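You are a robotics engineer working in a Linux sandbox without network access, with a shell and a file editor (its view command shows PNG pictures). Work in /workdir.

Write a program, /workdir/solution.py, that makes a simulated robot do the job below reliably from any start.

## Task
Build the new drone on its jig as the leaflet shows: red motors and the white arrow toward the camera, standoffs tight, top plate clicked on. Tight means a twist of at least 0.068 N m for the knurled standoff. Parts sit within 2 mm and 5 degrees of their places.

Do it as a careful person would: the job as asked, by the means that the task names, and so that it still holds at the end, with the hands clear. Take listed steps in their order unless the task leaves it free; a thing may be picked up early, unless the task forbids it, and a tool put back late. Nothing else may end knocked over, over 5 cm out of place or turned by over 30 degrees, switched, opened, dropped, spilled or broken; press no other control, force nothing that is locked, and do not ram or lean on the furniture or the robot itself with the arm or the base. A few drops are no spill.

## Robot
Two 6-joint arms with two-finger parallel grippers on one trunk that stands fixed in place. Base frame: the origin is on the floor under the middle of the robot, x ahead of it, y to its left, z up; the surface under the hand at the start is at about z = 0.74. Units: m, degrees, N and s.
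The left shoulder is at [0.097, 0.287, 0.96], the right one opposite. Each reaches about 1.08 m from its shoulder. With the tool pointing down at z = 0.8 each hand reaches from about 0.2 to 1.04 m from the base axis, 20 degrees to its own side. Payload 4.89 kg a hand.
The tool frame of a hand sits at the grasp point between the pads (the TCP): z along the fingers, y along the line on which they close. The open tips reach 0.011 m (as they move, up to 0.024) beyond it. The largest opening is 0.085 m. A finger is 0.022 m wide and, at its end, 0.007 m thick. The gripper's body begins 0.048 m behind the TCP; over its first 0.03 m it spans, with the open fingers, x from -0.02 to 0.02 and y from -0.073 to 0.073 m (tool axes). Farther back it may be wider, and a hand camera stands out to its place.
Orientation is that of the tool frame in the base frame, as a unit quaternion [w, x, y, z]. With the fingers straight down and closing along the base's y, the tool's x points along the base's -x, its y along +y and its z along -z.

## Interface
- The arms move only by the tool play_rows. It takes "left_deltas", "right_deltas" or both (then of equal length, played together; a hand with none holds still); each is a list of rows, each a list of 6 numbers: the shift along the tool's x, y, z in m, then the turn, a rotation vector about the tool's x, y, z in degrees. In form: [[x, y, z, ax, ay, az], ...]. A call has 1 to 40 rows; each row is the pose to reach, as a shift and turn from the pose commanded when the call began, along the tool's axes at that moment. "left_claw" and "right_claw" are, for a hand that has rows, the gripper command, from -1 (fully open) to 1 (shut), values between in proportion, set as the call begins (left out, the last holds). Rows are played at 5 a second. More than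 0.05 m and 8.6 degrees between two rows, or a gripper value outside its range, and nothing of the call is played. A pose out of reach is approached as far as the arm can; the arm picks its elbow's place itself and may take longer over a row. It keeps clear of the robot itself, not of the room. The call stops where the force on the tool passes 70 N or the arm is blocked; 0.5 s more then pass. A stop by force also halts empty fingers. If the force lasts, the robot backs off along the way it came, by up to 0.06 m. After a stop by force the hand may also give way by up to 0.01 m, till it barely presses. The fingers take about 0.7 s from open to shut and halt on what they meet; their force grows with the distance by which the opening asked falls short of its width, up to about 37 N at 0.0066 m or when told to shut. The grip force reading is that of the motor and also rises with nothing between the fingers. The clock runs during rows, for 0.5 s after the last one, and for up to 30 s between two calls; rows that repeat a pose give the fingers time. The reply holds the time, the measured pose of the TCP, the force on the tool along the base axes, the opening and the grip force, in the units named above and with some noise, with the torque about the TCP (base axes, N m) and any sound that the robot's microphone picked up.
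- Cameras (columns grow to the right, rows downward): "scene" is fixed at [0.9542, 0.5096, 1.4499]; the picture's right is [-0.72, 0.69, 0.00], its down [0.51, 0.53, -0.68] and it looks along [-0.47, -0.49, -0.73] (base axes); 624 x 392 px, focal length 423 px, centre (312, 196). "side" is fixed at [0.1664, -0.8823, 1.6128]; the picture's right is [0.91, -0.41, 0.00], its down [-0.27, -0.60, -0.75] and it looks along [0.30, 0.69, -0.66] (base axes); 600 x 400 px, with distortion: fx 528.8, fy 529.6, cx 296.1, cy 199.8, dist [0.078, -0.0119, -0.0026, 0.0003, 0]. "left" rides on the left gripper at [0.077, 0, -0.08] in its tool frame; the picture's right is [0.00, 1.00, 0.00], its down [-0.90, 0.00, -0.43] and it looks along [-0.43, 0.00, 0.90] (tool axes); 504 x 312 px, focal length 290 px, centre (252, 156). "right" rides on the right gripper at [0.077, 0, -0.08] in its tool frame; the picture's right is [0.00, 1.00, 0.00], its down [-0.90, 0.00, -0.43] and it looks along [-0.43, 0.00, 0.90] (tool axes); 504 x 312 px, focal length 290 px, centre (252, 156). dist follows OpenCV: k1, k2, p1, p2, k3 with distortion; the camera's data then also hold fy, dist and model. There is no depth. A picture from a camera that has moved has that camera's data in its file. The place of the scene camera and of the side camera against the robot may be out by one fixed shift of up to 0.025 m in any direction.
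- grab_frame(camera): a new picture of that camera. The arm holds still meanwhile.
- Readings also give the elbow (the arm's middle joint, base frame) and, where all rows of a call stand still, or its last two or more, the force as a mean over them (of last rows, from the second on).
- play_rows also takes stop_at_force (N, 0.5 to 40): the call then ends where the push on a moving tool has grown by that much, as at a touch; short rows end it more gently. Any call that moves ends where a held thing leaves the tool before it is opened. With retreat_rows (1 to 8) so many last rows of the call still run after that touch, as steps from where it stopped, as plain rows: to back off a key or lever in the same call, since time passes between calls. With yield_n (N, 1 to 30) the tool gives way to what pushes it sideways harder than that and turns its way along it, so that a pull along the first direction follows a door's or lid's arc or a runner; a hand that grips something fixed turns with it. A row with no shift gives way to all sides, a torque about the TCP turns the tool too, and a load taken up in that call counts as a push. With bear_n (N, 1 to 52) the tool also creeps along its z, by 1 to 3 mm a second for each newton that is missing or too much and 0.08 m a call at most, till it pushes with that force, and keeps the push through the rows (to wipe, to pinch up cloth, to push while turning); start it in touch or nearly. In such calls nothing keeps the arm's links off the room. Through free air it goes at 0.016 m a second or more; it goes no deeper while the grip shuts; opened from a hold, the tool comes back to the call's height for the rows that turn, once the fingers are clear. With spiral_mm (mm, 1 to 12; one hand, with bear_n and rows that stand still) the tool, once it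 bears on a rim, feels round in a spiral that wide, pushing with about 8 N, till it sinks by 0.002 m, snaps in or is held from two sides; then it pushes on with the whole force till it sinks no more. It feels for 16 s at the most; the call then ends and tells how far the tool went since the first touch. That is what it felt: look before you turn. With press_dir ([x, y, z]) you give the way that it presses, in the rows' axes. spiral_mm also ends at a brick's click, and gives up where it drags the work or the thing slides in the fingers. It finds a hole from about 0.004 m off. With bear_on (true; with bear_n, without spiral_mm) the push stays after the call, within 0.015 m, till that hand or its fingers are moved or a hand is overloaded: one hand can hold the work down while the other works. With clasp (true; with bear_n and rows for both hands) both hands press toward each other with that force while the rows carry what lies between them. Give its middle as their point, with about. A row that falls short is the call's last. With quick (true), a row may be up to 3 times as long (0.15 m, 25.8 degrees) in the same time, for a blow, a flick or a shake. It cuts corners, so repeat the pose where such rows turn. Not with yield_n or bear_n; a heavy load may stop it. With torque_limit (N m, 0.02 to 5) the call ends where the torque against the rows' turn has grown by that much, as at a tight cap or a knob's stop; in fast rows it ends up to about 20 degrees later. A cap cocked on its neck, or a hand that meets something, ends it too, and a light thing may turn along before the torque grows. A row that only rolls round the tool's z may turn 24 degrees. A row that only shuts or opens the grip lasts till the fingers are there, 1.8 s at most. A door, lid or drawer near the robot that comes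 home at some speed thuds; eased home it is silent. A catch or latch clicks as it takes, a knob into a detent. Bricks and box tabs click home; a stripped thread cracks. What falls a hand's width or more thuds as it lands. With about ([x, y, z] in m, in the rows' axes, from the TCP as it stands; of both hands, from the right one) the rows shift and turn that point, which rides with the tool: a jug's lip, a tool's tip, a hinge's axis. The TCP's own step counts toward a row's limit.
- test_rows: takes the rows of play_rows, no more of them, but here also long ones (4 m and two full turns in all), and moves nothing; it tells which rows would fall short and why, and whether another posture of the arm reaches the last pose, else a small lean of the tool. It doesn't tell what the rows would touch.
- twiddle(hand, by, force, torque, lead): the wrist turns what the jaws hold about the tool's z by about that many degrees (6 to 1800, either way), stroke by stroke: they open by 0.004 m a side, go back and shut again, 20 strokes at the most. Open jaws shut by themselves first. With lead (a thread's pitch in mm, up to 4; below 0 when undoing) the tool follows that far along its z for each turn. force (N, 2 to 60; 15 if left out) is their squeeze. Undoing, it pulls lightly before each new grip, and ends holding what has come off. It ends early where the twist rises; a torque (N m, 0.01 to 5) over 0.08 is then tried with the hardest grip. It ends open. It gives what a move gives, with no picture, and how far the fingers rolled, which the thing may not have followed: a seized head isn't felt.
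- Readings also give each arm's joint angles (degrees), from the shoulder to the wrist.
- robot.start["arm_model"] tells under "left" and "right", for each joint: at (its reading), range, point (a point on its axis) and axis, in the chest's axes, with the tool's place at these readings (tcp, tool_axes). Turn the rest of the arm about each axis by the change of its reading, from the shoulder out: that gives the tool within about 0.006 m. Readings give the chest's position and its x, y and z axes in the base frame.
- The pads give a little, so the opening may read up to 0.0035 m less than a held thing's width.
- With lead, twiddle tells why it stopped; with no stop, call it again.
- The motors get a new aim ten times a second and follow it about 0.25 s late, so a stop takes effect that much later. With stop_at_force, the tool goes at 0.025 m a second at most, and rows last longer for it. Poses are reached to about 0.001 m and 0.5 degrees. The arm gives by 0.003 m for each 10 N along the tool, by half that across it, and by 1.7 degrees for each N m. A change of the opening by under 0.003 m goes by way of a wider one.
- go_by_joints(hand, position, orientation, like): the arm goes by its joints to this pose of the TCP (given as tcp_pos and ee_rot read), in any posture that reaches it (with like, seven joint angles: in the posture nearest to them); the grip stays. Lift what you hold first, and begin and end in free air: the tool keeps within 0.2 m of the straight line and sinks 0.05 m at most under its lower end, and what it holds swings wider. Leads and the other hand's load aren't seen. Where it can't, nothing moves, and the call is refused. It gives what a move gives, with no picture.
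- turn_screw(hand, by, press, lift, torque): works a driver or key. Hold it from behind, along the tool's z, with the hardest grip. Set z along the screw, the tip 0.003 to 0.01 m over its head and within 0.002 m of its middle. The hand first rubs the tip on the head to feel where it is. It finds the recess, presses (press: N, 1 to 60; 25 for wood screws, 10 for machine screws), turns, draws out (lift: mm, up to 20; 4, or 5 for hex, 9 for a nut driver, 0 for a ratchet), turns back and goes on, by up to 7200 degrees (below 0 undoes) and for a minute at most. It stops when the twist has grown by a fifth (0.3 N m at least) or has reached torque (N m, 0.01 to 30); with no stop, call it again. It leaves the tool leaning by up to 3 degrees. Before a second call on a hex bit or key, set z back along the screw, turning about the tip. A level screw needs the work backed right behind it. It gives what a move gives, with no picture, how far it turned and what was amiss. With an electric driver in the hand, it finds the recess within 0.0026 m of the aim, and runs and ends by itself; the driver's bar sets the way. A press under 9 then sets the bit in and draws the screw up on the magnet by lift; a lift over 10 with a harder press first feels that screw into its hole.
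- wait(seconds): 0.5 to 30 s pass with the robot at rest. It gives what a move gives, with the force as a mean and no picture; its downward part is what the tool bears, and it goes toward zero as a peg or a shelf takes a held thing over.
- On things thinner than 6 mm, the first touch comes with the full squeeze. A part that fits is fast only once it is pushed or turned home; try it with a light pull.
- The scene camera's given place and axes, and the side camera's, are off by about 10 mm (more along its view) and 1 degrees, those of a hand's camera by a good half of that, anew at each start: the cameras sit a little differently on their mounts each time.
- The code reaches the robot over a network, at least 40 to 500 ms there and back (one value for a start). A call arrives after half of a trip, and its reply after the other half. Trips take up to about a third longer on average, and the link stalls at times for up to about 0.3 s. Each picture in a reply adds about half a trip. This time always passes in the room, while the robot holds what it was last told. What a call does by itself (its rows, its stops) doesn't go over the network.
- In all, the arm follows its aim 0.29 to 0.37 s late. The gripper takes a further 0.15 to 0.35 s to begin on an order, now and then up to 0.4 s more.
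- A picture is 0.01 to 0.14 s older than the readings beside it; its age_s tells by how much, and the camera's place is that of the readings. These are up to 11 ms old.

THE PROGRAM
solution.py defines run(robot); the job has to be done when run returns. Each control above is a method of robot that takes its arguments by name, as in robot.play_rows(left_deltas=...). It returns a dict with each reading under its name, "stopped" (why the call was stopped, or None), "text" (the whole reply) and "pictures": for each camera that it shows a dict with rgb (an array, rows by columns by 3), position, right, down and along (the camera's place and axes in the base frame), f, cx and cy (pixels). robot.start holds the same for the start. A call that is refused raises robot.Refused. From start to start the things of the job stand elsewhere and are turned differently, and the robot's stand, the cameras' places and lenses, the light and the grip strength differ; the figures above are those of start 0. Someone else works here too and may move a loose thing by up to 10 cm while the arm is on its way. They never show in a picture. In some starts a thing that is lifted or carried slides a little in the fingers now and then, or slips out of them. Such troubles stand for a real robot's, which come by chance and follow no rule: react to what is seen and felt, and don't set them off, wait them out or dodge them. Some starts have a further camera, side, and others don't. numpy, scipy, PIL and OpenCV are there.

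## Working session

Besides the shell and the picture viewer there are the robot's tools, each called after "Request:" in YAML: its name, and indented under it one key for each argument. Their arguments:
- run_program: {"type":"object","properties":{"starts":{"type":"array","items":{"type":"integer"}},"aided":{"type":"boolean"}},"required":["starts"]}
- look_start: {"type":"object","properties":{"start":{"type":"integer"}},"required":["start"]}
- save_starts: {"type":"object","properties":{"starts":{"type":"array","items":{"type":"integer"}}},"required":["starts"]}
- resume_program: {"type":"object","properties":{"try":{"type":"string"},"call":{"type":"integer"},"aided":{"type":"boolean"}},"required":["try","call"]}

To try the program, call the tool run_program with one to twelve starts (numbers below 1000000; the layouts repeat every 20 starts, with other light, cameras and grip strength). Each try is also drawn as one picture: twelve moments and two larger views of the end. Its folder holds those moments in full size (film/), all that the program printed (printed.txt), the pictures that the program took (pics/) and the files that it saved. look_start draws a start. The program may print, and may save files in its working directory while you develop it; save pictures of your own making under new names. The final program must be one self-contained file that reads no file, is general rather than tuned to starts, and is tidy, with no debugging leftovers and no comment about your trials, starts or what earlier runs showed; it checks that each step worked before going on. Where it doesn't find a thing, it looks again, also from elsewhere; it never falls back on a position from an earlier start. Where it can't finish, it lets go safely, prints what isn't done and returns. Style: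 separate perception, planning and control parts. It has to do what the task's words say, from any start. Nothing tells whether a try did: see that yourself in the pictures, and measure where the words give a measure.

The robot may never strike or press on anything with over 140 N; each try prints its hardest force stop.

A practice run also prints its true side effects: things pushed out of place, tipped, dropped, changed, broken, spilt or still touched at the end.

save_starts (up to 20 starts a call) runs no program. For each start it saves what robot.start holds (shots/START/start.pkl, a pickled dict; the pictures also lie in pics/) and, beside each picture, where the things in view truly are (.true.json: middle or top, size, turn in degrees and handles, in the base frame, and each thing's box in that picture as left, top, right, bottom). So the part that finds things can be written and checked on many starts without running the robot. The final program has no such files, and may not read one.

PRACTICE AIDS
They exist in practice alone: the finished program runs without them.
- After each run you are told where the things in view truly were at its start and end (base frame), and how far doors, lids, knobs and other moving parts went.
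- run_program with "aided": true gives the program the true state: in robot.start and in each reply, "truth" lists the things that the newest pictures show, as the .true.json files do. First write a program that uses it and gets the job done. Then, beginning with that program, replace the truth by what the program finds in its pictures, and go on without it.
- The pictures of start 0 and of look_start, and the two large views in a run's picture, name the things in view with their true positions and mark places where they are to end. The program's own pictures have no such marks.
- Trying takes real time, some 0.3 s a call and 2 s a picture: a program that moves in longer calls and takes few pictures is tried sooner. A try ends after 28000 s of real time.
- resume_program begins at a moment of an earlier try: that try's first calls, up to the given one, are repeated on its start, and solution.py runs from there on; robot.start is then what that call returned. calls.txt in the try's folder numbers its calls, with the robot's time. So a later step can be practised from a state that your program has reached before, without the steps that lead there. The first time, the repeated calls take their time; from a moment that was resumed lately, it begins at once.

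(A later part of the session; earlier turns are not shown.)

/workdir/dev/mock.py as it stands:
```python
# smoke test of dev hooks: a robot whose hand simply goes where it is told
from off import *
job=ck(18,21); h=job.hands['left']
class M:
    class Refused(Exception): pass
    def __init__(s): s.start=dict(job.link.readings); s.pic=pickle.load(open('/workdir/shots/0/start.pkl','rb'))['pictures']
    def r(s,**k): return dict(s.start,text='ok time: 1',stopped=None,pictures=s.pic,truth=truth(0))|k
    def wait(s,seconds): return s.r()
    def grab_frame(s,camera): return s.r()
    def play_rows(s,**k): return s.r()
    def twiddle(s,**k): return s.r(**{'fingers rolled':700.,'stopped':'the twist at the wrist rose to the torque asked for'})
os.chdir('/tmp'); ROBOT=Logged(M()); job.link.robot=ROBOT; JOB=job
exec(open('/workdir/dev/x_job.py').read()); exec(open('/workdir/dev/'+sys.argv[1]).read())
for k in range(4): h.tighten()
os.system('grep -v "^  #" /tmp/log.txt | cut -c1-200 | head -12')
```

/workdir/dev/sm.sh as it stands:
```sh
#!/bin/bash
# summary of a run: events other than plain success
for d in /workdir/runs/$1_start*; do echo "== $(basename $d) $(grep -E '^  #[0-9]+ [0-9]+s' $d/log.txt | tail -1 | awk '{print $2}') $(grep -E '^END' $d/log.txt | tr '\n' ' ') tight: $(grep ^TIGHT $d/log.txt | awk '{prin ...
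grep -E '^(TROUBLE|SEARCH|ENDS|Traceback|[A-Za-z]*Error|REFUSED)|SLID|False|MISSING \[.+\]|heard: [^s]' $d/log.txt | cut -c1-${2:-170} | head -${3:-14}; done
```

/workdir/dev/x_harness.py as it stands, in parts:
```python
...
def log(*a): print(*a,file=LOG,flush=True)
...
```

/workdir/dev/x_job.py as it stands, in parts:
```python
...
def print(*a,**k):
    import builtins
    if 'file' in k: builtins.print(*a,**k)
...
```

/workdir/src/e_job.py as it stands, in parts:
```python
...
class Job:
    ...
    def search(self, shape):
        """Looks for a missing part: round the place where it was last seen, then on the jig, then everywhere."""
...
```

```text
truly, at the end (base frame, m): bottom plate middle [0.546, 0.0, 0.776], turned -90.0 degrees; red motor arm middle [0.499, -0.048, 0.787], turned -135.0 degrees; red motor arm middle [0.499, 0.047, 0.787], turned 135.0 degrees; blue motor arm middle [0.594, 0.047, 0.787], turned 45.0 degrees; blue motor arm middle [0.594, -0.048, 0.787], turned -45.0 degrees; clamp plate middle [0.547, -0.001, 0.779], turned 0.0 degrees; knurled standoff middle [0.525, -0.021, 0.786], turned -104.0 degrees; knurled standoff middle [0.526, 0.021, 0.786], turned 33.0 degrees; knurled standoff middle [0.567, -0.021, 0.786], turned 158.0 degrees; knurled standoff middle [0.568, 0.021, 0.786], turned -171.0 degrees; top plate middle [0.546, 0.0, 0.803], turned -90.0 degrees; brown flat box right front ear middle [0.408, 0.493, 0.741], turned to -0.0 degrees (shut 90.0, open 0.0); brown flat box front wall middle [0.409, 0.6, 0.741], turned to -0.0 degrees (shut 90.0, open 0.0); brown flat box wall top middle [0.381, 0.6, 0.741], turned to -0.0 degrees (shut 90.0, open 0.0); brown flat box inner wall middle [0.353, 0.6, 0.741], turned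 to -0.0 degrees (shut 90.0, open 0.0); brown flat box right side middle [0.505, 0.493, 0.741], turned to -0.0 degrees (shut 90.0, open 0.0)
truly, parts that move: brown flat box right side turns from 90 (shut) to 0 (open) degrees: -0 at the start, -0 to -0 on the way, -0 at the end; brown flat box right back ear turns from 90 (shut) to 0 (open) degrees: 0 at the start, 0 to 0 on the way, 0 at the end; brown flat box right front ear turns from 90 (shut) to 0 (open) degrees: -0 at the start, -0 to -0 on the way, -0 at the end; brown flat box front wall turns from 90 (shut) to 0 (open) degrees: -0 at the start, -0 to -0 on the way, -0 at the end; brown flat box wall top turns from 90 (shut) to 0 (open) degrees: -0 at the start, -0 to -0 on the way, -0 at the end; brown flat box inner wall turns from 90 (shut) to 0 (open) degrees: -0 at the start, -0 to -0 on the way, -0 at the end; brown flat box right lid wing turns from 90 (shut) to 0 (open) degrees: 0 at the start, 0 to 0 on the way, 0 at the end; brown flat box lid turns from 90 (shut) to 0 (open) degrees: 0 at the start, 0 to 0 on the way, 0 at the end

start 50: the program ran to its end; ended at 1417 s after 548 calls; force stops 0; side effects: none; picture: runs/019_start50/film.png
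truly, at the start (base frame, m): bottom plate middle [0.585, 0.267, 0.764], turned 33.0 degrees; red motor arm middle [0.673, -0.144, 0.76], turned -85.0 degrees; red motor arm middle [0.777, 0.031, 0.76], turned 106.0 degrees; blue motor arm middle [0.424, 0.187, 0.76], turned 86.0 degrees; blue motor arm middle [0.766, -0.163, 0.76], turned -105.0 degrees; clamp plate middle [0.486, -0.195, 0.759], turned -90.0 degrees; flight controller middle [0.447, -0.223, 0.745], turned -170.0 degrees; knurled standoff middle [0.501, 0.231, 0.752], turned -99.0 degrees; knurled standoff middle [0.432, 0.007, 0.752], turned -44.0 degrees; knurled standoff middle [0.56, -0.24, 0.752], turned -37.0 degrees; knurled standoff middle [0.769, 0.174, 0.752], turned -36.0 degrees; top plate middle [0.492, -0.079, 0.751], turned -13.0 degrees; camera box middle [0.556, 0.425, 0.75], turned -85.0 degrees; brown flat box right back ear middle [0.7, 0.543, 0.741], turned to 0.0 degrees (shut 90.0, open 0.0); brown flat box right side middle [0.605, 0.543, 0.741], turned to -0.0 degrees (shut 90.0, open 0.0); brown flat box right lid wing middle [0.796, 0.553, 0.741], turned to 0.0 degrees (shut 90.0, open 0.0)
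truly, at the end (base frame, m): bottom plate middle [0.646, 0.05, 0.776], turned -90.0 degrees; red motor arm middle [0.599, 0.097, 0.787], turned 135.0 degrees; red motor arm middle [0.599, 0.002, 0.787], turned -135.0 degrees; blue motor arm middle [0.694, 0.097, 0.787], turned 45.0 degrees; blue motor arm middle [0.694, 0.002, 0.787], turned -45.0 degrees; clamp plate middle [0.646, 0.049, 0.779], turned -90.0 degrees; flight controller middle [0.646, 0.049, 0.781], turned -90.0 degrees; knurled standoff middle [0.626, 0.071, 0.786], turned 71.0 degrees; knurled standoff middle [0.667, 0.029, 0.786], turned -103.0 degrees; knurled standoff middle [0.668, 0.071, 0.786], turned -29.0 degrees; knurled standoff middle [0.625, 0.029, 0.786], turned -18.0 degrees; top plate middle [0.646, 0.05, 0.803], turned -90.0 degrees; brown flat box right front ear middle [0.508, 0.543, 0.741], turned to -0.0 degrees (shut 90.0, open 0.0); brown flat box inner wall middle [0.453, 0.65, 0.741], turned to -0.0 degrees (shut 90.0, open 0.0); brown flat box wall top middle [0.481, 0.65, 0.741], turned to -0.0 degrees (shut 90.0, open 0.0); camera box middle [0.556, 0.425, 0.75], turned -85.0 degrees
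truly, parts that move: brown flat box right back ear turns from 90 (shut) to 0 (open) degrees: 0 at the start, 0 to 0 on the way, 0 at the end; brown flat box right side turns from 90 (shut) to 0 (open) degrees: -0 at the start, -0 to -0 on the way, -0 at the end; brown flat box right lid wing turns from 90 (shut) to 0 (open) degrees: 0 at the start, 0 to 0 on the way, 0 at the end; brown flat box right front ear turns from 90 (shut) to 0 (open) degrees: -0 at the start, -0 to -0 on the way, -0 at the end; brown flat box inner wall turns from 90 (shut) to 0 (open) degrees: -0 at the start, -0 to -0 on the way, -0 at the end; brown flat box wall top turns from 90 (shut) to 0 (open) degrees: -0 at the start, -0 to -0 on the way, -0 at the end

start 41: the program ran to its end; ended at 1230 s after 571 calls; force stops 0; side effects: none; picture: runs/019_start41/film.png
truly, at the start (base frame, m): bottom plate middle [0.336, 0.151, 0.752], turned -3.0 degrees; red motor arm middle [0.699, -0.37, 0.76], turned 87.0 degrees; red motor arm middle [0.644, 0.156, 0.76], turned -87.0 degrees; blue motor arm middle [0.364, 0.341, 0.76], turned -110.0 degrees; blue motor arm middle [0.625, -0.277, 0.76], turned -112.0 degrees; clamp plate middle [0.416, -0.329, 0.754], turned 127.0 degrees; flight controller middle [0.684, -0.139, 0.745], turned -68.0 degrees; knurled standoff middle [0.616, 0.271, 0.752], turned -124.0 degrees; knurled standoff middle [0.408, -0.098, 0.752], turned 178.0 degrees; knurled standoff middle [0.345, -0.098, 0.752], turned 57.0 degrees; knurled standoff middle [0.526, 0.148, 0.752], turned -14.0 degrees; top plate middle [0.453, -0.219, 0.751], turned 156.0 degrees; drone leaflet middle [0.855, -0.081, 0.873], turned -84.0 degrees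; camera box middle [0.456, 0.325, 0.75], turned -85.0 degrees; brown flat box right back ear middle [0.6, 0.444, 0.741], turned to 0.0 degrees (shut 90.0, open 0.0); brown flat box right side middle [0.505, 0.443, 0.741], turned to -0.0 degrees (shut 90.0, open 0.0)
truly, at the end (base frame, m): bottom plate middle [0.546, -0.05, 0.776], turned -90.0 degrees; red motor arm middle [0.499, -0.002, 0.787], turned 135.0 degrees; red motor arm middle [0.498, -0.097, 0.787], turned -135.0 degrees; blue motor arm middle [0.594, -0.003, 0.787], turned 45.0 degrees; blue motor arm middle [0.593, -0.098, 0.787], turned -45.0 degrees; clamp plate middle [0.546, -0.05, 0.779], turned 90.0 degrees; flight controller middle [0.546, -0.05, 0.781], turned -90.0 degrees; knurled standoff middle [0.567, -0.029, 0.786], turned -110.0 degrees; knurled standoff middle [0.567, -0.071, 0.786], turned 104.0 degrees; knurled standoff middle [0.525, -0.071, 0.786], turned 62.0 degrees; knurled standoff middle [0.525, -0.029, 0.786], turned -89.0 degrees; top plate middle [0.546, -0.05, 0.803], turned 90.0 degrees; brown flat box front wall middle [0.409, 0.55, 0.741], turned to -0.0 degrees (shut 90.0, open 0.0); brown flat box wall top middle [0.38, 0.55, 0.741], turned to -0.0 degrees (shut 90.0, open 0.0); brown flat box inner wall middle [0.353, 0.55, 0.741], turned to -0.0 degrees (shut 90.0, open 0.0); brown flat box right front ear middle [0.408, 0.443, 0.741], turned to -0.0 degrees (shut 90.0, open 0.0)
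truly, parts that move: brown flat box right back ear turns from 90 (shut) to 0 (open) degrees: 0 at the start, 0 to 0 on the way, 0 at the end; brown flat box right side turns from 90 (shut) to 0 (open) degrees: -0 at the start, -0 to -0 on the way, -0 at the end; brown flat box front wall turns from 90 (shut) to 0 (open) degrees: -0 at the start, -0 to -0 on the way, -0 at the end; brown flat box wall top turns from 90 (shut) to 0 (open) degrees: -0 at the start, -0 to -0 on the way, -0 at the end; brown flat box inner wall turns from 90 (shut) to 0 (open) degrees: -0 at the start, -0 to -0 on the way, -0 at the end; brown flat box right front ear turns from 90 (shut) to 0 (open) degrees: -0 at the start, -0 to -0 on the way, -0 at the end; brown flat box right lid wing turns from 90 (shut) to 0 (open) degrees: 0 at the start, 0 to 0 on the way, 0 at the end

start 40: the program ran to its end; ended at 1288 s after 526 calls; force stops 0; side effects: none; picture: runs/019_start40/film.png
truly, at the start (base frame, m): bottom plate middle [0.434, 0.285, 0.752], turned -16.0 degrees; red motor arm middle [0.624, -0.166, 0.76], turned 101.0 degrees; red motor arm middle [0.683, 0.153, 0.76], turned 46.0 degrees; blue motor arm middle [0.717, 0.3, 0.76], turned -50.0 degrees; blue motor arm middle [0.776, -0.182, 0.76], turned -106.0 degrees; clamp plate middle [0.493, -0.023, 0.752], turned -142.0 degrees; flight controller middle [0.477, -0.096, 0.745], turned 7.0 degrees; knurled standoff middle [0.528, -0.166, 0.752], turned 45.0 degrees; knurled standoff middle [0.436, 0.12, 0.752], turned 5.0 degrees; knurled standoff middle [0.55, 0.235, 0.755], turned 108.0 degrees; knurled standoff middle [0.643, 0.231, 0.752], turned -34.0 degrees; top plate middle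 [0.596, -0.296, 0.751], turned -24.0 degrees; camera box middle [0.556, 0.375, 0.75], turned -85.0 degrees; brown flat box right side middle [0.605, 0.493, 0.741], turned to -0.0 degrees (shut 90.0, open 0.0); brown flat box right front ear middle [0.508, 0.493, 0.741], turned to -0.0 degrees (shut 90.0, open 0.0); brown flat box right back ear middle [0.7, 0.493, 0.741], turned to 0.0 degrees (shut 90.0, open 0.0)
truly, at the end (base frame, m): bottom plate middle [0.646, 0.001, 0.776], turned -90.0 degrees; red motor arm middle [0.598, -0.047, 0.787], turned -135.0 degrees; red motor arm middle [0.598, 0.048, 0.787], turned 135.0 degrees; blue motor arm middle [0.693, 0.048, 0.787], turned 45.0 degrees; blue motor arm middle [0.694, -0.047, 0.787], turned -45.0 degrees; clamp plate middle [0.646, 0.0, 0.779], turned 180.0 degrees; flight controller middle [0.646, 0.001, 0.781], turned -92.0 degrees; knurled standoff middle [0.625, -0.02, 0.786], turned 61.0 degrees; knurled standoff middle [0.667, -0.02, 0.786], turned -59.0 degrees; knurled standoff middle [0.667, 0.022, 0.786], turned 127.0 degrees; knurled standoff middle [0.625, 0.022, 0.786], turned -98.0 degrees; top plate middle [0.646, 0.001, 0.803], turned -90.0 degrees; brown flat box inner wall middle [0.453, 0.6, 0.741], turned to -0.0 degrees (shut 90.0, open 0.0); brown flat box right front ear middle [0.508, 0.493, 0.741], turned to -0.0 degrees (shut 90.0, open 0.0); brown flat box wall top middle [0.481, 0.6, 0.741], turned to -0.0 degrees (shut 90.0, open 0.0); brown flat box front wall middle [0.509, 0.6, 0.741], turned to -0.0 degrees (shut 90.0, open 0.0)
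truly, parts that move: brown flat box right side turns from 90 (shut) to 0 (open) degrees: -0 at the start, -0 to -0 on the way, -0 at the end; brown flat box right front ear turns from 90 (shut) to 0 (open) degrees: -0 at the start, -0 to -0 on the way, -0 at the end; brown flat box right back ear turns from 90 (shut) to 0 (open) degrees: 0 at the start, 0 to 0 on the way, 0 at the end; brown flat box inner wall turns from 90 (shut) to 0 (open) degrees: -0 at the start, -0 to -0 on the way, -0 at the end; brown flat box wall top turns from 90 (shut) to 0 (open) degrees: -0 at the start, -0 to -0 on the way, -0 at the end; brown flat box front wall turns from 90 (shut) to 0 (open) degrees: -0 at the start, -0 to -0 on the way, -0 at the end; brown flat box right lid wing turns from 90 (shut) to 0 (open) degrees: 0 at the start, 0 to 0 on the way, 0 at the end

start 42: the program ran to its end; ended at 1552 s after 596 calls; force stops 0; side effects: none; picture: runs/019_start42/film.png
truly, at the start (base frame, m): bottom plate middle [0.524, 0.185, 0.764], turned -116.0 degrees; red motor arm middle [0.598, -0.356, 0.76], turned 137.0 degrees; red motor arm middle [0.815, 0.16, 0.76], turned -75.0 degrees; blue motor arm middle [0.707, 0.167, 0.76], turned -95.0 degrees; blue motor arm middle [0.73, -0.278, 0.76], turned -105.0 degrees; clamp plate middle [0.485, -0.272, 0.747], turned -89.0 degrees; flight controller middle [0.568, -0.102, 0.745], turned -80.0 degrees; knurled standoff middle [0.522, -0.15, 0.752], turned 179.0 degrees; knurled standoff middle [0.642, 0.227, 0.752], turned 159.0 degrees; knurled standoff middle [0.607, 0.079, 0.752], turned 164.0 degrees; knurled standoff middle [0.657, 0.139, 0.752], turned -19.0 degrees; top plate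 middle [0.615, -0.2, 0.751], turned -132.0 degrees; camera box middle [0.606, 0.325, 0.75], turned -85.0 degrees; brown flat box right front ear middle [0.558, 0.443, 0.741], turned to -0.0 degrees (shut 90.0, open 0.0); brown flat box right side middle [0.655, 0.443, 0.741], turned to -0.0 degrees (shut 90.0, open 0.0); brown flat box right back ear middle [0.75, 0.443, 0.741], turned to 0.0 degrees (shut 90.0, open 0.0)
truly, at the end (base frame, m): bottom plate middle [0.695, -0.05, 0.776], turned -90.0 degrees; red motor arm middle [0.648, -0.002, 0.787], turned 135.0 degrees; red motor arm middle [0.648, -0.098, 0.787], turned -135.0 degrees; blue motor arm middle [0.743, -0.097, 0.787], turned -45.0 degrees; blue motor arm middle [0.743, -0.002, 0.787], turned 45.0 degrees; clamp plate middle [0.696, -0.05, 0.779], turned -90.0 degrees; flight controller middle [0.696, -0.05, 0.781], turned -90.0 degrees; knurled standoff middle [0.717, -0.029, 0.786], turned -158.0 degrees; knurled standoff middle [0.717, -0.071, 0.786], turned -163.0 degrees; knurled standoff middle [0.675, -0.071, 0.786], turned -143.0 degrees; knurled standoff middle [0.675, -0.029, 0.786], turned -76.0 degrees; top plate middle [0.696, -0.05, 0.803], turned -90.0 degrees; brown flat box inner wall middle [0.503, 0.55, 0.741], turned to -0.0 degrees (shut 90.0, open 0.0); brown flat box wall top middle [0.531, 0.55, 0.741], turned to -0.0 degrees (shut 90.0, open 0.0); brown flat box front wall middle [0.559, 0.55, 0.741], turned to -0.0 degrees (shut 90.0, open 0.0); brown flat box right front ear middle [0.558, 0.443, 0.741], turned to -0.0 degrees (shut 90.0, open 0.0)
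truly, parts that move: brown flat box right front ear turns from 90 (shut) to 0 (open) degrees: -0 at the start, -0 to -0 on the way, -0 at the end; brown flat box right side turns from 90 (shut) to 0 (open) degrees: -0 at the start, -0 to -0 on the way, -0 at the end; brown flat box right back ear turns from 90 (shut) to 0 (open) degrees: 0 at the start, 0 to 0 on the way, 0 at the end; brown flat box inner wall turns from 90 (shut) to 0 (open) degrees: -0 at the start, -0 to -0 on the way, -0 at the end; brown flat box wall top turns from 90 (shut) to 0 (open) degrees: -0 at the start, -0 to -0 on the way, -0 at the end; brown flat box front wall turns from 90 (shut) to 0 (open) degrees: -0 at the start, -0 to -0 on the way, -0 at the end; brown flat box right lid wing turns from 90 (shut) to 0 (open) degrees: 0 at the start, 0 to 0 on the way, 0 at the end

start 53: the program ran to its end; ended at 1755 s after 573 calls; force stops 0; side effects: none; picture: runs/019_start53/film.png
truly, at the start (base frame, m): bottom plate middle [0.795, 0.254, 0.752], turned 95.0 degrees; red motor arm middle [0.534, -0.209, 0.76], turned -155.0 degrees; red motor arm middle [0.829, 0.004, 0.76], turned 81.0 degrees; blue motor arm middle [0.487, 0.165, 0.76], turned -78.0 degrees; blue motor arm middle [0.822, -0.243, 0.76], turned 89.0 degrees; clamp plate middle [0.522, -0.112, 0.747], turned 108.0 degrees; flight controller middle [0.659, -0.316, 0.745], turned 35.0 degrees; knurled standoff middle [0.802, 0.142, 0.752], turned -64.0 degrees; knurled standoff middle [0.671, 0.154, 0.752], turned 177.0 degrees; knurled standoff middle [0.557, 0.134, 0.752], turned -143.0 degrees; knurled standoff middle [0.843, -0.162, 0.752], turned -150.0 degrees; top plate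 middle [0.738, -0.231, 0.751], turned -110.0 degrees; camera box middle [0.606, 0.325, 0.75], turned -85.0 degrees; brown flat box right front ear middle [0.558, 0.443, 0.741], turned to -0.0 degrees (shut 90.0, open 0.0); brown flat box right side middle [0.655, 0.443, 0.741], turned to -0.0 degrees (shut 90.0, open 0.0)
truly, at the end (base frame, m): bottom plate middle [0.696, -0.05, 0.776], turned -90.0 degrees; red motor arm middle [0.649, -0.003, 0.787], turned 135.0 degrees; red motor arm middle [0.648, -0.098, 0.787], turned -135.0 degrees; blue motor arm middle [0.744, -0.098, 0.787], turned -45.0 degrees; blue motor arm middle [0.744, -0.003, 0.787], turned 45.0 degrees; clamp plate middle [0.696, -0.05, 0.779], turned 89.0 degrees; flight controller middle [0.696, -0.051, 0.781], turned -91.0 degrees; knurled standoff middle [0.675, -0.071, 0.786], turned -71.0 degrees; knurled standoff middle [0.675, -0.029, 0.786], turned 109.0 degrees; knurled standoff middle [0.717, -0.071, 0.786], turned 147.0 degrees; knurled standoff middle [0.717, -0.029, 0.786], turned -136.0 degrees; top plate middle [0.696, -0.05, 0.803], turned -91.0 degrees; brown flat box inner wall middle [0.503, 0.55, 0.741], turned to -0.0 degrees (shut 90.0, open 0.0); brown flat box wall top middle [0.531, 0.55, 0.741], turned to -0.0 degrees (shut 90.0, open 0.0); brown flat box front wall middle [0.559, 0.55, 0.741], turned to -0.0 degrees (shut 90.0, open 0.0); brown flat box right front ear middle [0.558, 0.443, 0.741], turned to -0.0 degrees (shut 90.0, open 0.0)
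truly, parts that move: brown flat box right front ear turns from 90 (shut) to 0 (open) degrees: -0 at the start, -0 to -0 on the way, -0 at the end; brown flat box right side turns from 90 (shut) to 0 (open) degrees: -0 at the start, -0 to -0 on the way, -0 at the end; brown flat box inner wall turns from 90 (shut) to 0 (open) degrees: -0 at the start, -0 to -0 on the way, -0 at the end; brown flat box wall top turns from 90 (shut) to 0 (open) degrees: -0 at the start, -0 to -0 on the way, -0 at the end; brown flat box front wall turns from 90 (shut) to 0 (open) degrees: -0 at the start, -0 to -0 on the way, -0 at the end; brown flat box right back ear turns from 90 (shut) to 0 (open) degrees: 0 at the start, 0 to 0 on the way, 0 at the end; brown flat box right lid wing turns from 90 (shut) to 0 (open) degrees: 0 at the start, 0 to 0 on the way, 0 at the end; brown flat box lid turns from 90 (shut) to 0 (open) degrees: 0 at the start, 0 to 0 on the way, 0 at the end

start 58: the program ran to its end; ended at 1140 s after 501 calls; force stops 0; side effects: none; picture: runs/019_start58/film.png
truly, at the start (base frame, m): bottom plate middle [0.459, 0.167, 0.761], turned 175.0 degrees; red motor arm middle [0.65, -0.245, 0.76], turned -145.0 degrees; red motor arm middle [0.768, 0.017, 0.76], turned -84.0 degrees; blue motor arm middle [0.664, 0.149, 0.76], turned -111.0 degrees; blue motor arm middle [0.761, -0.312, 0.76], turned -69.0 degrees; clamp plate middle [0.509, -0.269, 0.747], turned -103.0 degrees; flight controller middle [0.43, 0.108, 0.745], turned 146.0 degrees; knurled standoff middle [0.775, -0.134, 0.752], turned 109.0 degrees; knurled standoff middle [0.443, -0.221, 0.752], turned -136.0 degrees; knurled standoff middle [0.577, -0.072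, 0.76], turned 128.0 degrees; knurled standoff middle [0.438, -0.168, 0.752], turned 58.0 degrees; top plate middle [0.593, -0.384, 0.751], turned -136.0 degrees; camera box middle [0.556, 0.275, 0.75], turned -85.0 degrees; brown flat box right side middle [0.605, 0.393, 0.741], turned to -0.0 degrees (shut 90.0, open 0.0); brown flat box right front ear middle [0.508, 0.393, 0.741], turned to -0.0 degrees (shut 90.0, open 0.0); brown flat box right back ear middle [0.7, 0.393, 0.741], turned to 0.0 degrees (shut 90.0, open 0.0)
truly, at the end (base frame, m): bottom plate middle [0.646, -0.1, 0.776], turned -90.0 degrees; red motor arm middle [0.599, -0.052, 0.787], turned 135.0 degrees; red motor arm middle [0.599, -0.147, 0.787], turned -135.0 degrees; blue motor arm middle [0.694, -0.148, 0.787], turned -45.0 degrees; blue motor arm middle [0.694, -0.052, 0.787], turned 45.0 degrees; clamp plate middle [0.646, -0.1, 0.779], turned -90.0 degrees; flight controller middle [0.43, 0.108, 0.745], turned 146.0 degrees; knurled standoff middle [0.626, -0.079, 0.786], turned 39.0 degrees; knurled standoff middle [0.684, -0.019, 0.753], turned -15.0 degrees; knurled standoff middle [0.625, -0.121, 0.786], turned 139.0 degrees; knurled standoff middle [0.668, -0.079, 0.786], turned 46.0 degrees; top plate middle [0.593, -0.384, 0.751], turned -136.0 degrees; brown flat box inner wall middle [0.453, 0.5, 0.741], turned to -0.0 degrees (shut 90.0, open 0.0); brown flat box wall top middle [0.481, 0.5, 0.741], turned to -0.0 degrees (shut 90.0, open 0.0); brown flat box front wall middle [0.509, 0.5, 0.741], turned to -0.0 degrees (shut 90.0, open 0.0); brown flat box left front ear middle [0.508, 0.607, 0.741], turned to -0.0 degrees (shut 90.0, open 0.0)
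truly, parts that move: brown flat box right side turns from 90 (shut) to 0 (open) degrees: -0 at the start, -0 to -0 on the way, -0 at the end; brown flat box right front ear turns from 90 (shut) to 0 (open) degrees: -0 at the start, -0 to -0 on the way, -0 at the end; brown flat box right back ear turns from 90 (shut) to 0 (open) degrees: 0 at the start, 0 to 0 on the way, 0 at the end; brown flat box inner wall turns from 90 (shut) to 0 (open) degrees: -0 at the start, -0 to -0 on the way, -0 at the end; brown flat box wall top turns from 90 (shut) to 0 (open) degrees: -0 at the start, -0 to -0 on the way, -0 at the end; brown flat box front wall turns from 90 (shut) to 0 (open) degrees: -0 at the start, -0 to -0 on the way, -0 at the end; brown flat box left front ear turns from 90 (shut) to 0 (open) degrees: -0 at the start, -0 to -0 on the way, -0 at the end; brown flat box right lid wing turns from 90 (shut) to 0 (open) degrees: 0 at the start, 0 to 0 on the way, 0 at the end

start 55: the program ran to its end; ended at 1479 s after 597 calls; force stops 0; side effects: none; picture: runs/019_start55/film.png
truly, at the start (base frame, m): bottom plate middle [0.434, 0.122, 0.755], turned -172.0 degrees; red motor arm middle [0.676, -0.259, 0.76], turned -90.0 degrees; red motor arm middle [0.824, 0.239, 0.76], turned 173.0 degrees; blue motor arm middle [0.708, 0.126, 0.76], turned 50.0 degrees; blue motor arm middle [0.764, -0.265, 0.76], turned -65.0 degrees; clamp plate middle [0.477, -0.029, 0.76], turned -82.0 degrees; flight controller middle [0.436, -0.156, 0.745], turned 52.0 degrees; knurled standoff middle [0.582, -0.088, 0.76], turned 74.0 degrees; knurled standoff middle [0.531, -0.17, 0.752], turned 77.0 degrees; knurled standoff middle [0.786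, -0.097, 0.752], turned 123.0 degrees; knurled standoff middle [0.48, -0.135, 0.752], turned 142.0 degrees; top plate middle [0.6, -0.204, 0.751], turned 177.0 degrees; camera box middle [0.556, 0.325, 0.75], turned -85.0 degrees; brown flat box right side middle [0.605, 0.443, 0.741], turned to -0.0 degrees (shut 90.0, open 0.0); timer cover middle [0.716, -0.65, 0.777], turned -90.0 degrees; brown flat box right front ear middle [0.508, 0.443, 0.741], turned to -0.0 degrees (shut 90.0, open 0.0)
truly, at the end (base frame, m): bottom plate middle [0.645, -0.05, 0.776], turned -90.0 degrees; red motor arm middle [0.598, -0.002, 0.787], turned 135.0 degrees; red motor arm middle [0.598, -0.097, 0.787], turned -135.0 degrees; blue motor arm middle [0.693, -0.003, 0.787], turned 45.0 degrees; blue motor arm middle [0.693, -0.097, 0.787], turned -45.0 degrees; clamp plate middle [0.646, -0.05, 0.779], turned -90.0 degrees; flight controller middle [0.646, -0.05, 0.781], turned -90.0 degrees; knurled standoff middle [0.667, -0.071, 0.786], turned -39.0 degrees; top plate middle [0.646, -0.05, 0.803], turned 89.0 degrees; brown flat box inner wall middle [0.453, 0.55, 0.741], turned to -0.0 degrees (shut 90.0, open 0.0); brown flat box wall top middle [0.48, 0.55, 0.741], turned to -0.0 degrees (shut 90.0, open 0.0); brown flat box front wall middle [0.509, 0.55, 0.741], turned to -0.0 degrees (shut 90.0, open 0.0); brown flat box right front ear middle [0.508, 0.443, 0.741], turned to -0.0 degrees (shut 90.0, open 0.0); brown flat box middle [0.605, 0.55, 0.741], turned -90.0 degrees; brown flat box right side middle [0.605, 0.443, 0.741], turned to -0.0 degrees (shut 90.0, open 0.0); camera box middle [0.556, 0.325, 0.75], turned -85.0 degrees
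truly, parts that move: brown flat box right side turns from 90 (shut) to 0 (open) degrees: -0 at the start, -0 to -0 on the way, -0 at the end; brown flat box right front ear turns from 90 (shut) to 0 (open) degrees: -0 at the start, -0 to -0 on the way, -0 at the end; brown flat box inner wall turns from 90 (shut) to 0 (open) degrees: -0 at the start, -0 to -0 on the way, -0 at the end; brown flat box wall top turns from 90 (shut) to 0 (open) degrees: -0 at the start, -0 to -0 on the way, -0 at the end; brown flat box front wall turns from 90 (shut) to 0 (open) degrees: -0 at the start, -0 to -0 on the way, -0 at the end; brown flat box right back ear turns from 90 (shut) to 0 (open) degrees: 0 at the start, 0 to 0 on the way, 0 at the end; brown flat box right lid wing turns from 90 (shut) to 0 (open) degrees: 0 at the start, 0 to 0 on the way, 0 at the end; brown flat box lid turns from 90 (shut) to 0 (open) degrees: 0 at the start, 0 to 0 on the way, 0 at the end

start 52: the program ran to its end; ended at 1279 s after 534 calls; force stops 0; side effects: none; picture: runs/019_start52/film.png
truly, at the start (base frame, m): bottom plate middle [0.474, 0.156, 0.76], turned -109.0 degrees; red motor arm middle [0.524, -0.169, 0.76], turned 162.0 degrees; red motor arm middle [0.73, 0.307, 0.76], turned 162.0 degrees; blue motor arm middle [0.661, 0.097, 0.76], turned -151.0 degrees; blue motor arm middle [0.709, -0.265, 0.76], turned 52.0 degrees; clamp plate middle [0.505, -0.281, 0.759], turned -29.0 degrees; flight controller middle [0.475, -0.082, 0.745], turned -167.0 degrees; knurled standoff middle [0.657, 0.246, 0.752], turned -179.0 degrees; knurled standoff middle [0.415, -0.284, 0.752], turned -175.0 degrees; knurled standoff middle [0.683, -0.061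, 0.76], turned -81.0 degrees; knurled standoff middle [0.762, 0.11, 0.752], turned -101.0 degrees; top plate middle [0.611, -0.293, 0.751], turned 174.0 degrees; camera box middle [0.556, 0.325, 0.75], turned -85.0 degrees; brown flat box right front ear middle [0.508, 0.443, 0.741], turned to -0.0 degrees (shut 90.0, open 0.0); brown flat box right side middle [0.605, 0.443, 0.741], turned to -0.0 degrees (shut 90.0, open 0.0); brown flat box right back ear middle [0.7, 0.443, 0.741], turned to 0.0 degrees (shut 90.0, open 0.0)
truly, at the end (base frame, m): bottom plate middle [0.646, -0.05, 0.776], turned -90.0 degrees; red motor arm middle [0.599, -0.097, 0.787], turned -135.0 degrees; red motor arm middle [0.599, -0.003, 0.787], turned 135.0 degrees; blue motor arm middle [0.694, -0.098, 0.787], turned -45.0 degrees; blue motor arm middle [0.694, -0.002, 0.787], turned 45.0 degrees; clamp plate middle [0.646, -0.05, 0.779], turned 0.0 degrees; flight controller middle [0.646, -0.049, 0.781], turned -90.0 degrees; knurled standoff middle [0.626, -0.029, 0.786], turned 111.0 degrees; knurled standoff middle [0.668, -0.029, 0.786], turned -161.0 degrees; knurled standoff middle [0.625, -0.071, 0.786], turned -68.0 degrees; knurled standoff middle [0.667, -0.071, 0.786], turned -175.0 degrees; top plate middle [0.646, -0.05, 0.803], turned 90.0 degrees; brown flat box inner wall middle [0.453, 0.55, 0.741], turned to -0.0 degrees (shut 90.0, open 0.0); brown flat box wall top middle [0.481, 0.55, 0.741], turned to -0.0 degrees (shut 90.0, open 0.0); brown flat box front wall middle [0.509, 0.55, 0.741], turned to -0.0 degrees (shut 90.0, open 0.0); brown flat box right front ear middle [0.508, 0.443, 0.741], turned to -0.0 degrees (shut 90.0, open 0.0)
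truly, parts that move: brown flat box right front ear turns from 90 (shut) to 0 (open) degrees: -0 at the start, -0 to -0 on the way, -0 at the end; brown flat box right side turns from 90 (shut) to 0 (open) degrees: -0 at the start, -0 to -0 on the way, -0 at the end; brown flat box right back ear turns from 90 (shut) to 0 (open) degrees: 0 at the start, 0 to 0 on the way, 0 at the end; brown flat box inner wall turns from 90 (shut) to 0 (open) degrees: -0 at the start, -0 to -0 on the way, -0 at the end; brown flat box wall top turns from 90 (shut) to 0 (open) degrees: -0 at the start, -0 to -0 on the way, -0 at the end; brown flat box front wall turns from 90 (shut) to 0 (open) degrees: -0 at the start, -0 to -0 on the way, -0 at the end; brown flat box right lid wing turns from 90 (shut) to 0 (open) degrees: 0 at the start, 0 to 0 on the way, 0 at the end
```

```bash
cd /workdir; dev/sm.sh 019 130 7
```

```text
== 019_start26 1621s END 12  tight: 1449.0 1446.0 1441.0 1457.0 
TROUBLE the right hand stopped on its way: stopped in row 10 (right hand): the held thing left the tool; the commanded pose is now
SEARCH red motor arm [ 658.1 -144.4  841.9]
TROUBLE the right hand stopped on its way: stopped in row 7 (right hand): the held thing left the tool; the commanded pose is now 
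SEARCH red motor arm [823.  -66.5 841.1]
follow red motor arm SLID pin [-0.6 -0.1  0.4 -0.1 -3.7  0.2] 0.71 free [-0.8 -0.1  0.7  0.1 -5.1  0.2] 0.76 
TROUBLE the right hand stopped on its way: stopped in row 1 (right hand): the held thing left the tool; the commanded pose is now 
SEARCH blue motor arm [ 830.2 -363.1  811.9]
== 019_start29 1571s ENDS True END 12  tight: 1425.0 1453.0 1452.0 1434.0 
follow blue motor arm SLID pin [-0.4  0.3 -0.6  0.2  3.6 -3.7] 0.77 free [-0.4  0.4 -0.6  0.2  3.5 -3.7] 0.77 
ENDS True
follow top plate SLID pin [-0.1 -0.1  2.6 -0.   0.5 -0.4] 0.74 free [-0.1 -0.1  2.2 -0.   0.9 -0.4] 0.73 
== 019_start40 1287s END 12  tight: 1413.0 1436.0 1450.0 1445.0 
== 019_start41 1230s END 12  tight: 1427.0 1450.0 1432.0 1452.0 
follow blue motor arm SLID pin [-0.5  0.3  0.2 -0.  -1.8 -3.4] 0.83 free [-0.5  0.3  0.2 -0.1 -1.6 -3.4] 0.83 
follow flight controller SLID pin [ 0.5 -0.3  2.  -0.  -0.3  0. ] 0.74 free [-0.5 -0.3  3.4  0.  -0.6  0.2] 0.79 
== 019_start42 1552s END 12  tight: 1506.0 1478.0 2022.0 1802.0 
follow top plate SLID pin [-0.4 -0.1  4.9 -0.1 -0.4 -0.1] 0.68 free [-0.3 -0.1  4.2 -0.1  0.4 -0.1] 0.77 
== 019_start50 1416s END 12  tight: 2658.0 1612.0 1652.0 1457.0 
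== 019_start52 1279s END 12  tight: 1456.0 1447.0 1456.0 1452.0 
follow red motor arm SLID pin [-0.8  0.2  1.2  0.3 -3.3 -2.7] 0.72 free [-0.4  0.2  0.5  0.3 -2.  -2.5] 0.73 
== 019_start53 1755s END 12  tight: 2609.0 2151.0 1626.0 2621.0 
TROUBLE the left hand stopped on its way: stopped in row 1 (left hand): the held thing left the tool; the commanded pose is now th
SEARCH red motor arm [834.1  44.5 810.5]
TROUBLE the right hand stopped on its way: stopped in row 1 (right hand): the held thing left the tool; the commanded pose is now 
SEARCH blue motor arm [ 822.8 -203.1  809.5]
== 019_start54 1364s ENDS True END 12  tight: 1413.0 1436.0 1601.0 1436.0 
TROUBLE the left hand stopped on its way: stopped in row 8 (left hand): the held thing left the tool; the commanded pose is now th
SEARCH bottom plate [560.5 285.8 829.6]
follow standoff SLID pin [-0.5 -1.1  0.2  0.  -0.3  0. ] 0.72 free [-0.3 -1.   0.2  0.  -1.5  0. ] 0.78 
ENDS True
follow standoff SLID pin [-0.8 -0.4  0.6  0.   0.9  0. ] 0.74 free [-1.2 -0.4  1.2  0.   2.3  0.1] 0.95 
TROUBLE the right hand stopped on its way: stopped in row 15 (right hand): the held thing left the tool; the commanded pose is now
SEARCH flight controller [607.3 -49.3 829.3]
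== 019_start55 1479s END 12  tight: 1451.0 1448.0 1462.0 1551.0 
follow bottom plate SLID pin [-0.  -0.1  0.5 -0.  -2.7 -0.1] 0.76 free [ 0.1 -0.1  0.4 -0.1 -3.  -0.1] 0.77 
follow red motor arm SLID pin [-1.2 -0.3  1.   0.  -2.7  3.2] 0.79 free [-1.  -0.3  0.6 -0.2 -2.4  3.2] 0.80 
follow flight controller SLID pin [ 0.4  0.4  2.8  0.  -0.3 -0.6] 0.73 free [-0.2  0.3  3.7  0.   0.4 -0.5] 0.77 
== 019_start58 1140s END 9  tight: 530.0 1453.0 1449.0 1425.0 
follow standoff SLID pin [ -3.1   0.5  -1.1   0.  -10.9   0. ] 0.69 free [ -3.2   0.5  -1.    0.  -11.    0. ] 0.81 
measure standoff [21.88 21.49 33.5 ][40.21  0.    0.  ] -> False [21.88 21.49 33.5 ][40.21  0.    0.  ] [0.06, 0.19, 0.23]
CHECK standoff False [0.68 0.   0.  ]
TROUBLE there is no way to grip the standoff
TROUBLE there is no way to grip the standoff
TROUBLE there is no way to grip the standoff
TROUBLE there is no way to grip the standoff
== 019_start59 1292s END 12  tight: 1446.0 1452.0 1441.0 1451.0 
jig [545.88  -0.04 739.89][-0.02  0.    0.  ] ['jig', 'rack', 'stand', 'block', 'leaflet', 'camera box'] MISSING ['flight controll
SEARCH flight controller None
```

```bash
cd /workdir; cat > dev/t24.py <<'E'
import re,glob,numpy as np
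for f in sorted(glob.glob('runs/019_start*/log.txt')):
    out=[];y0=None
    for l in open(f):
        if l.startswith('X probe'):
            p=l[8:].split('|'); m=[np.mean(np.array(re.search(r'\[(.*)\]',q)[1].split(),float)) for q in p]
            out.append('g%.0f('%float(p[0].split()[1])+' '.join('%s:%d'%(q.split()[0].split('.')[0],-1000*(v-m[0])) for q,v in zip(p[1:],m[1:]))+')')
        elif l.startswith('X tw'):
            if '1800' not in l: out.append('tw%s%s'%(l.split('}')[1].split()[0][:-2],'!' if 'asked' in l else '?' if 'None' in l else '#'))
        elif l.startswith('X '):
            m=re.search(r'\(([-\d.]+)',l); y=float(m[1]) if m else np.nan
            if 'seat' in l: y0=y; out.append('\n   ')
            else: out.append('%s=%+.0f'%(l.split()[1],(y0-y+180)%360-180))
    print(f[14:16],*out)
E
python3 dev/t24.py; grep -h "X probe" runs/019_start26/log.txt | head -2;  grep -h "X tw" runs/019*/log.txt | sed -e 's/.*} [0-9.-]* //' | sort | uniq -c
```

```text
26 
    g40(3:-30 7:-20 15:-16) fwd=+11 g39(-1:16 -2:3 -3:9 -6:16 -12:10) undo=+0 tw0! again=+2 
    tw0! 0.1=+4 tw60? 0.2=+11 
    tw1! hard=+7 g39(2:-26 7:-33 15:-33) fwd=+14 
    g40(3:-50 7:-36 15:-56) fwd=+11 tw60? 0.3=+12
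29 
    g39(2:-33 7:-33 15:-19) fwd=+6 g39(-1:20 -2:30 -3:6 -6:13 -11:3) undo=-6 tw1! again=+2 
    tw1! 0.1=+1 tw60? 0.2=+2 
    tw1! hard=+0 g39(2:-43 7:-33 16:-13) fwd=+2 
    g39(2:-53 7:-46 15:-20) fwd=+3 tw60? 0.3=+4
40 
    g31(2:-40 7:-46 15:-30) fwd=+2 g31(-0:20 -2:16 -3:36 -6:3 -11:13) undo=-5 tw28! again=+0 
    tw0! 0.1=+1 tw60? 0.2=+2 
    tw60? hard=+2 g31(3:-50 7:-33 16:-10) fwd=+4 
    g30(2:-43 7:-36 15:-6) fwd=+1 tw60? 0.3=+2
41 
    g44(2:-76 7:-43 15:-60) fwd=+11 g44(-1:-16 -2:-3 -3:0 -6:10 -11:0) undo=+0 tw1! again=+5 
    tw1! 0.1=+4 tw60? 0.2=+10 
    tw1! hard=+7 g44(2:-73 7:-56 15:-46) fwd=+9 
    g43(2:-60 7:-49 15:-23) fwd=+4 tw60? 0.3=+5
42 
    g23(3:-13 7:0 15:-10) fwd=+0 g23(-1:-10 -2:-10 -4:6 -7:16 -12:9) undo=-1 tw120? again=+2 
    tw60? 0.1=+1 tw60? 0.2=+2 
    tw60? hard=+1 g23(2:26 7:26 15:33) fwd=+1 
    g23(2:-10 7:-10 15:-20) fwd=+1 tw60? 0.3=+1
50 
    g24(2:-26 8:-23 8:-36) fwd=+0 g25(-1:10 -2:6 -3:-3 -6:9 -11:6) undo=-1 tw120? again=+0 
    tw60? 0.1=+1 tw60? 0.2=+3 
    tw60? hard=+1 g24(2:-60 8:-20 16:-9) fwd=+2 
    g25(2:-3 7:3 16:40) fwd=+1 tw60? 0.3=+2
52 
    g43(2:-40 7:-73 15:-30) fwd=+4 g43(-1:23 -2:40 -4:33 -6:30 -12:30) undo=-7 tw1! again=+1 
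    tw0! 0.1=+3 tw60? 0.2=+8 
    tw1! hard=+5 g43(2:-43 7:-56 15:-30) fwd=+7 
    g43(2:-43 7:-40 15:-30) fwd=+2 tw60? 0.3=+3
53 
    g27(2:-63 7:-36 15:-46) fwd=+1 g27(-1:-13 -2:-3 -4:6 -6:-20 -11:-13) undo=-2 tw41! again=+0 
    tw60? 0.1=+0 tw60? 0.2=+1 
    tw60? hard=+1 g27(2:-33 7:6 15:-9) fwd=+2 
    g27(2:-26 7:-30 15:6) fwd=+1 tw60? 0.3=+1
54 
    g39(2:-13 7:-53 15:-20) fwd=+11 g40(-0:-33 -2:-3 -3:-20 -6:-10 -12:-6) undo=-1 tw0! again=+6 
    tw1! 0.1=+4 tw60? 0.2=+17 
    tw0! hard=+5 g40(2:-56 7:-43 15:-33) fwd=+9 
    g40(2:-30 7:-23 15:-60) fwd=+11 tw60? 0.3=+12
55 
    g40(2:-36 7:-49 15:-43) fwd=+11 g40(-1:-10 -2:3 -4:-13 -7:-10 -12:0) undo=-2 tw1! again=+2 
    tw1! 0.1=+5 tw60? 0.2=+11 
    tw8! hard=+14 g40(2:-20 7:-16 15:-20) fwd=+18 
    g40(3:-30 8:-56 16:-13) fwd=+11 tw60? 0.3=+12
58 
    g27(2:-23 8:-9 16:3) fwd=+nan g27(-1:23 -2:16 -3:20 -7:13 -12:6) undo=+nan tw0# again=+nan 
    tw0! 0.1=+4 tw60? 0.2=+9 
    tw1! hard=+3 g34(2:-26 7:-46 15:-33) fwd=+5 
    g34(2:-50 8:-23 15:-53) fwd=+9 tw60? 0.3=+10
59 
    g41(2:-53 7:-46 15:-63) fwd=+3 g41(-0:0 -2:0 -4:26 -6:3 -11:23) undo=-6 tw0! again=+2 
    tw0! 0.1=+2 tw60? 0.2=+5 
    tw6! hard=+6 g41(2:16 7:36 15:56) fwd=+7 
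    g41(2:-66 7:-63 15:-46) fwd=+2 tw60? 0.3=+3
X probe g 40.0 [ 0.01  0.01 -0.02] | 3.0 [0.01 0.06 0.02] | 7.8 [0.02 0.01 0.03] | 15.8 [ 0.04 -0.03  0.04]
X probe g 39.4 [ 0.04 -0.02 -0.01] | -1.0 [-0.01 -0.01 -0.02] | -2.3 [-0.01  0.    0.01] | -3.8 [-0.03  0.01  0.  ] | -6.8 [-0.02  0.01 -0.03] | -12.1 [-0.02  0.    0.  ]
     92 None
      1 the grip shut on nothing
      1 the jaws are shut, and hold nothing
     70 the twist at the wrist rose to the torque asked for
```

```bash
cd /workdir; f=runs/019_start58/log.txt; n=$(grep -n "follow standoff SLID" $f | head -1 | cut -d: -f1); sed -n "$((n-6)),+24p" $f | cut -c1-190 | sed -e "s/, 'press_dir.*\]}/}/"; grep -E "^(found|measure stand|X seat|SEARCH)" $f | tail -14 | cut -c1-150; tail -4 $f | cut -c1-100
```

```text
  #289 grab_frame right
load standoff [-0.06 -0.21 38.85][179.77   0.34 179.77] pin [-0.2  0.4  0.  -0.  -0.  -0. ] 0.88 free [-0.3  0.4  0.4  0.  -0.6  0. ]
  #290 472s r rows4  [ 442.7 -220.5  814.4] F [-0.1, -0.9, -0.7] w9.9 g33   
  #291 475s r rows8  [667.6 -77.3 858.4] F [-0.1, -0.2, 0.7] w9.9 g34   
SEAT standoff [21.88 21.49 33.5 ][40.21  0.    0.  ]
  #292 grab_frame right
follow standoff SLID pin [ -3.1   0.5  -1.1   0.  -10.9   0. ] 0.69 free [ -3.2   0.5  -1.    0.  -11.    0. ] 0.81 
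  #293 477s r rows4  [668.  -79.6 823. ] F [0.3, 0.3, -0.8] w9.9 g34   
  #294 478s r rows1  [668.6 -79.  822.7] F [0.3, 0.0, -0.5] w9.9 g34   
  #295 479s r rows1  [668.8 -79.  823.9] F [0.9, -0.7, 0.1] w9.9 g34   
   miss [ 0.2 -0.4 12.4]
  #296 482s r rows18 {'stop_at_force': 2} [668.2 -79.8 812.2] F [-0.8, -0.3, 0.7] w9.9 g34 stopped in row 14 (right): TOUCH  
   miss [-0.4 -1.2  0.7]
  #297 526s r twiddle {'by': 1800, 'force': 15, 'torque': 0.1, 'lead': 0.5} [667.5 -75.2 811.8] F [-0.1, 0.2, -0.3] w0.0 g28 the grip shut on nothing  530.0
X tw {'by': 1800, 'force': 15, 'torque': 0.1, 'lead': 0.5} 530.0 the grip shut on nothing
  #298 grab_frame right
X seat0 yaw []
  #299 527s r rows2 {'claw': 1.0} [667.5 -75.2 811.8] F [-1.0, 0.3, -0.6] w0.0 g28   
  #300 528s r rows2  [667.5 -75.2 811.8] F [0.0, 0.4, 0.2] w0.0 g27   
  #301 529s r wait {'seconds': 0.5} [667.5 -75.2 811.9] F [1.0, -0.4, 0.0] w0.0 g27   
  #302 530s r wait {'seconds': 0.5} [667.5 -75.2 811.8] F [-0.5, 0.0, 0.6] w0.0 g28   
  #303 531s r wait {'seconds': 0.5} [667.5 -75.2 811.9] F [-0.2, -0.6, 0.6] w0.0 g27   
  #304 532s r rows3  [667.  -76.  811.8] F [-0.5, 0.3, 1.0] w0.0 g28   
  #305 534s r wait {'seconds': 0.5} [667.  -76.  811.8] F [-0.1, -1.1, 0.6] w0.0 g27   
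  #306 535s r wait {'seconds': 0.5} [667.  -76.  811.8] F [0.0, 0.3, 0.8] w0.0 g28   
found standoff [-208.03  -67.97   -0.03][-0.03  0.   -0.  ] 0.80
measure standoff [-68.75  28.18   7.83][-0.03 -0.    0.  ] -> True [-68.87  27.98   7.84][-0.03 -0.    0.  ] [0.89, 0.94, 0.85]
measure standoff [-203.17 -120.85    0.05][-0.03 -0.    0.  ] -> True [-203.35 -120.43    0.1 ][-0.03 -0.    0.  ] [0.9, 0.94, 0.9]
X seat0 yaw []
measure standoff [21.88 21.49 33.5 ][40.21  0.    0.  ] -> False [21.88 21.49 33.5 ][40.21  0.    0.  ] [0.06, 0.19, 0.23]
measure standoff [-208.03  -67.97   -0.03][-0.03  0.   -0.  ] -> True [-208.19  -68.06   -0.01][-0.03 -0.   -0.  ] [0.96, 0.98, 0.96]
X seat1 yaw [(55.0, 0.786, 0)]
measure standoff [21.91 20.82 33.5 ][40.08  0.    0.  ] -> True [21.38 20.73 33.5 ][40.08  0.   -0.  ] [0.87, 0.9, 0.88]
measure standoff [129.66 -34.1   -0.02][-0.03 -0.    0.  ] -> True [129.07 -34.24   0.01][-0.03 -0.    0.  ] [0.91, 0.91, 0.88]
X seat2 yaw [(44.0, 0.786, 0)]
measure standoff [-20.51  21.13  33.5 ][-40.49   0.     0.  ] -> True [-20.77  21.34  33.5 ][-40.49  -0.    -0.  ] [0.96, 0.91, 0.85]
measure standoff [-65. 150.   0.][-0.03  0.    0.  ] -> True [-65.58 149.83  -0.01][-0.03 -0.    0.  ] [0.88, 0.87, 0.88]
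X seat3 yaw [(149.0, 0.786, 0)]
measure standoff [-20.63 -20.75  33.5 ][39.48  0.    0.  ] -> True [-21.09 -20.72  33.53][39.48  0.    0.  ] [0.73, 0.73, 0.74]
RECOVER
  #500 1139s l rows24  [ 412.6  487.9 1046.6] F [-0.3, 0.5, 0.7] w85.4 g0   
  #501 1140s l rows1  [ 400.4  517.6 1049.1] F [0.2, 0.4, 0.4] w85.4 g0   
END 9
```

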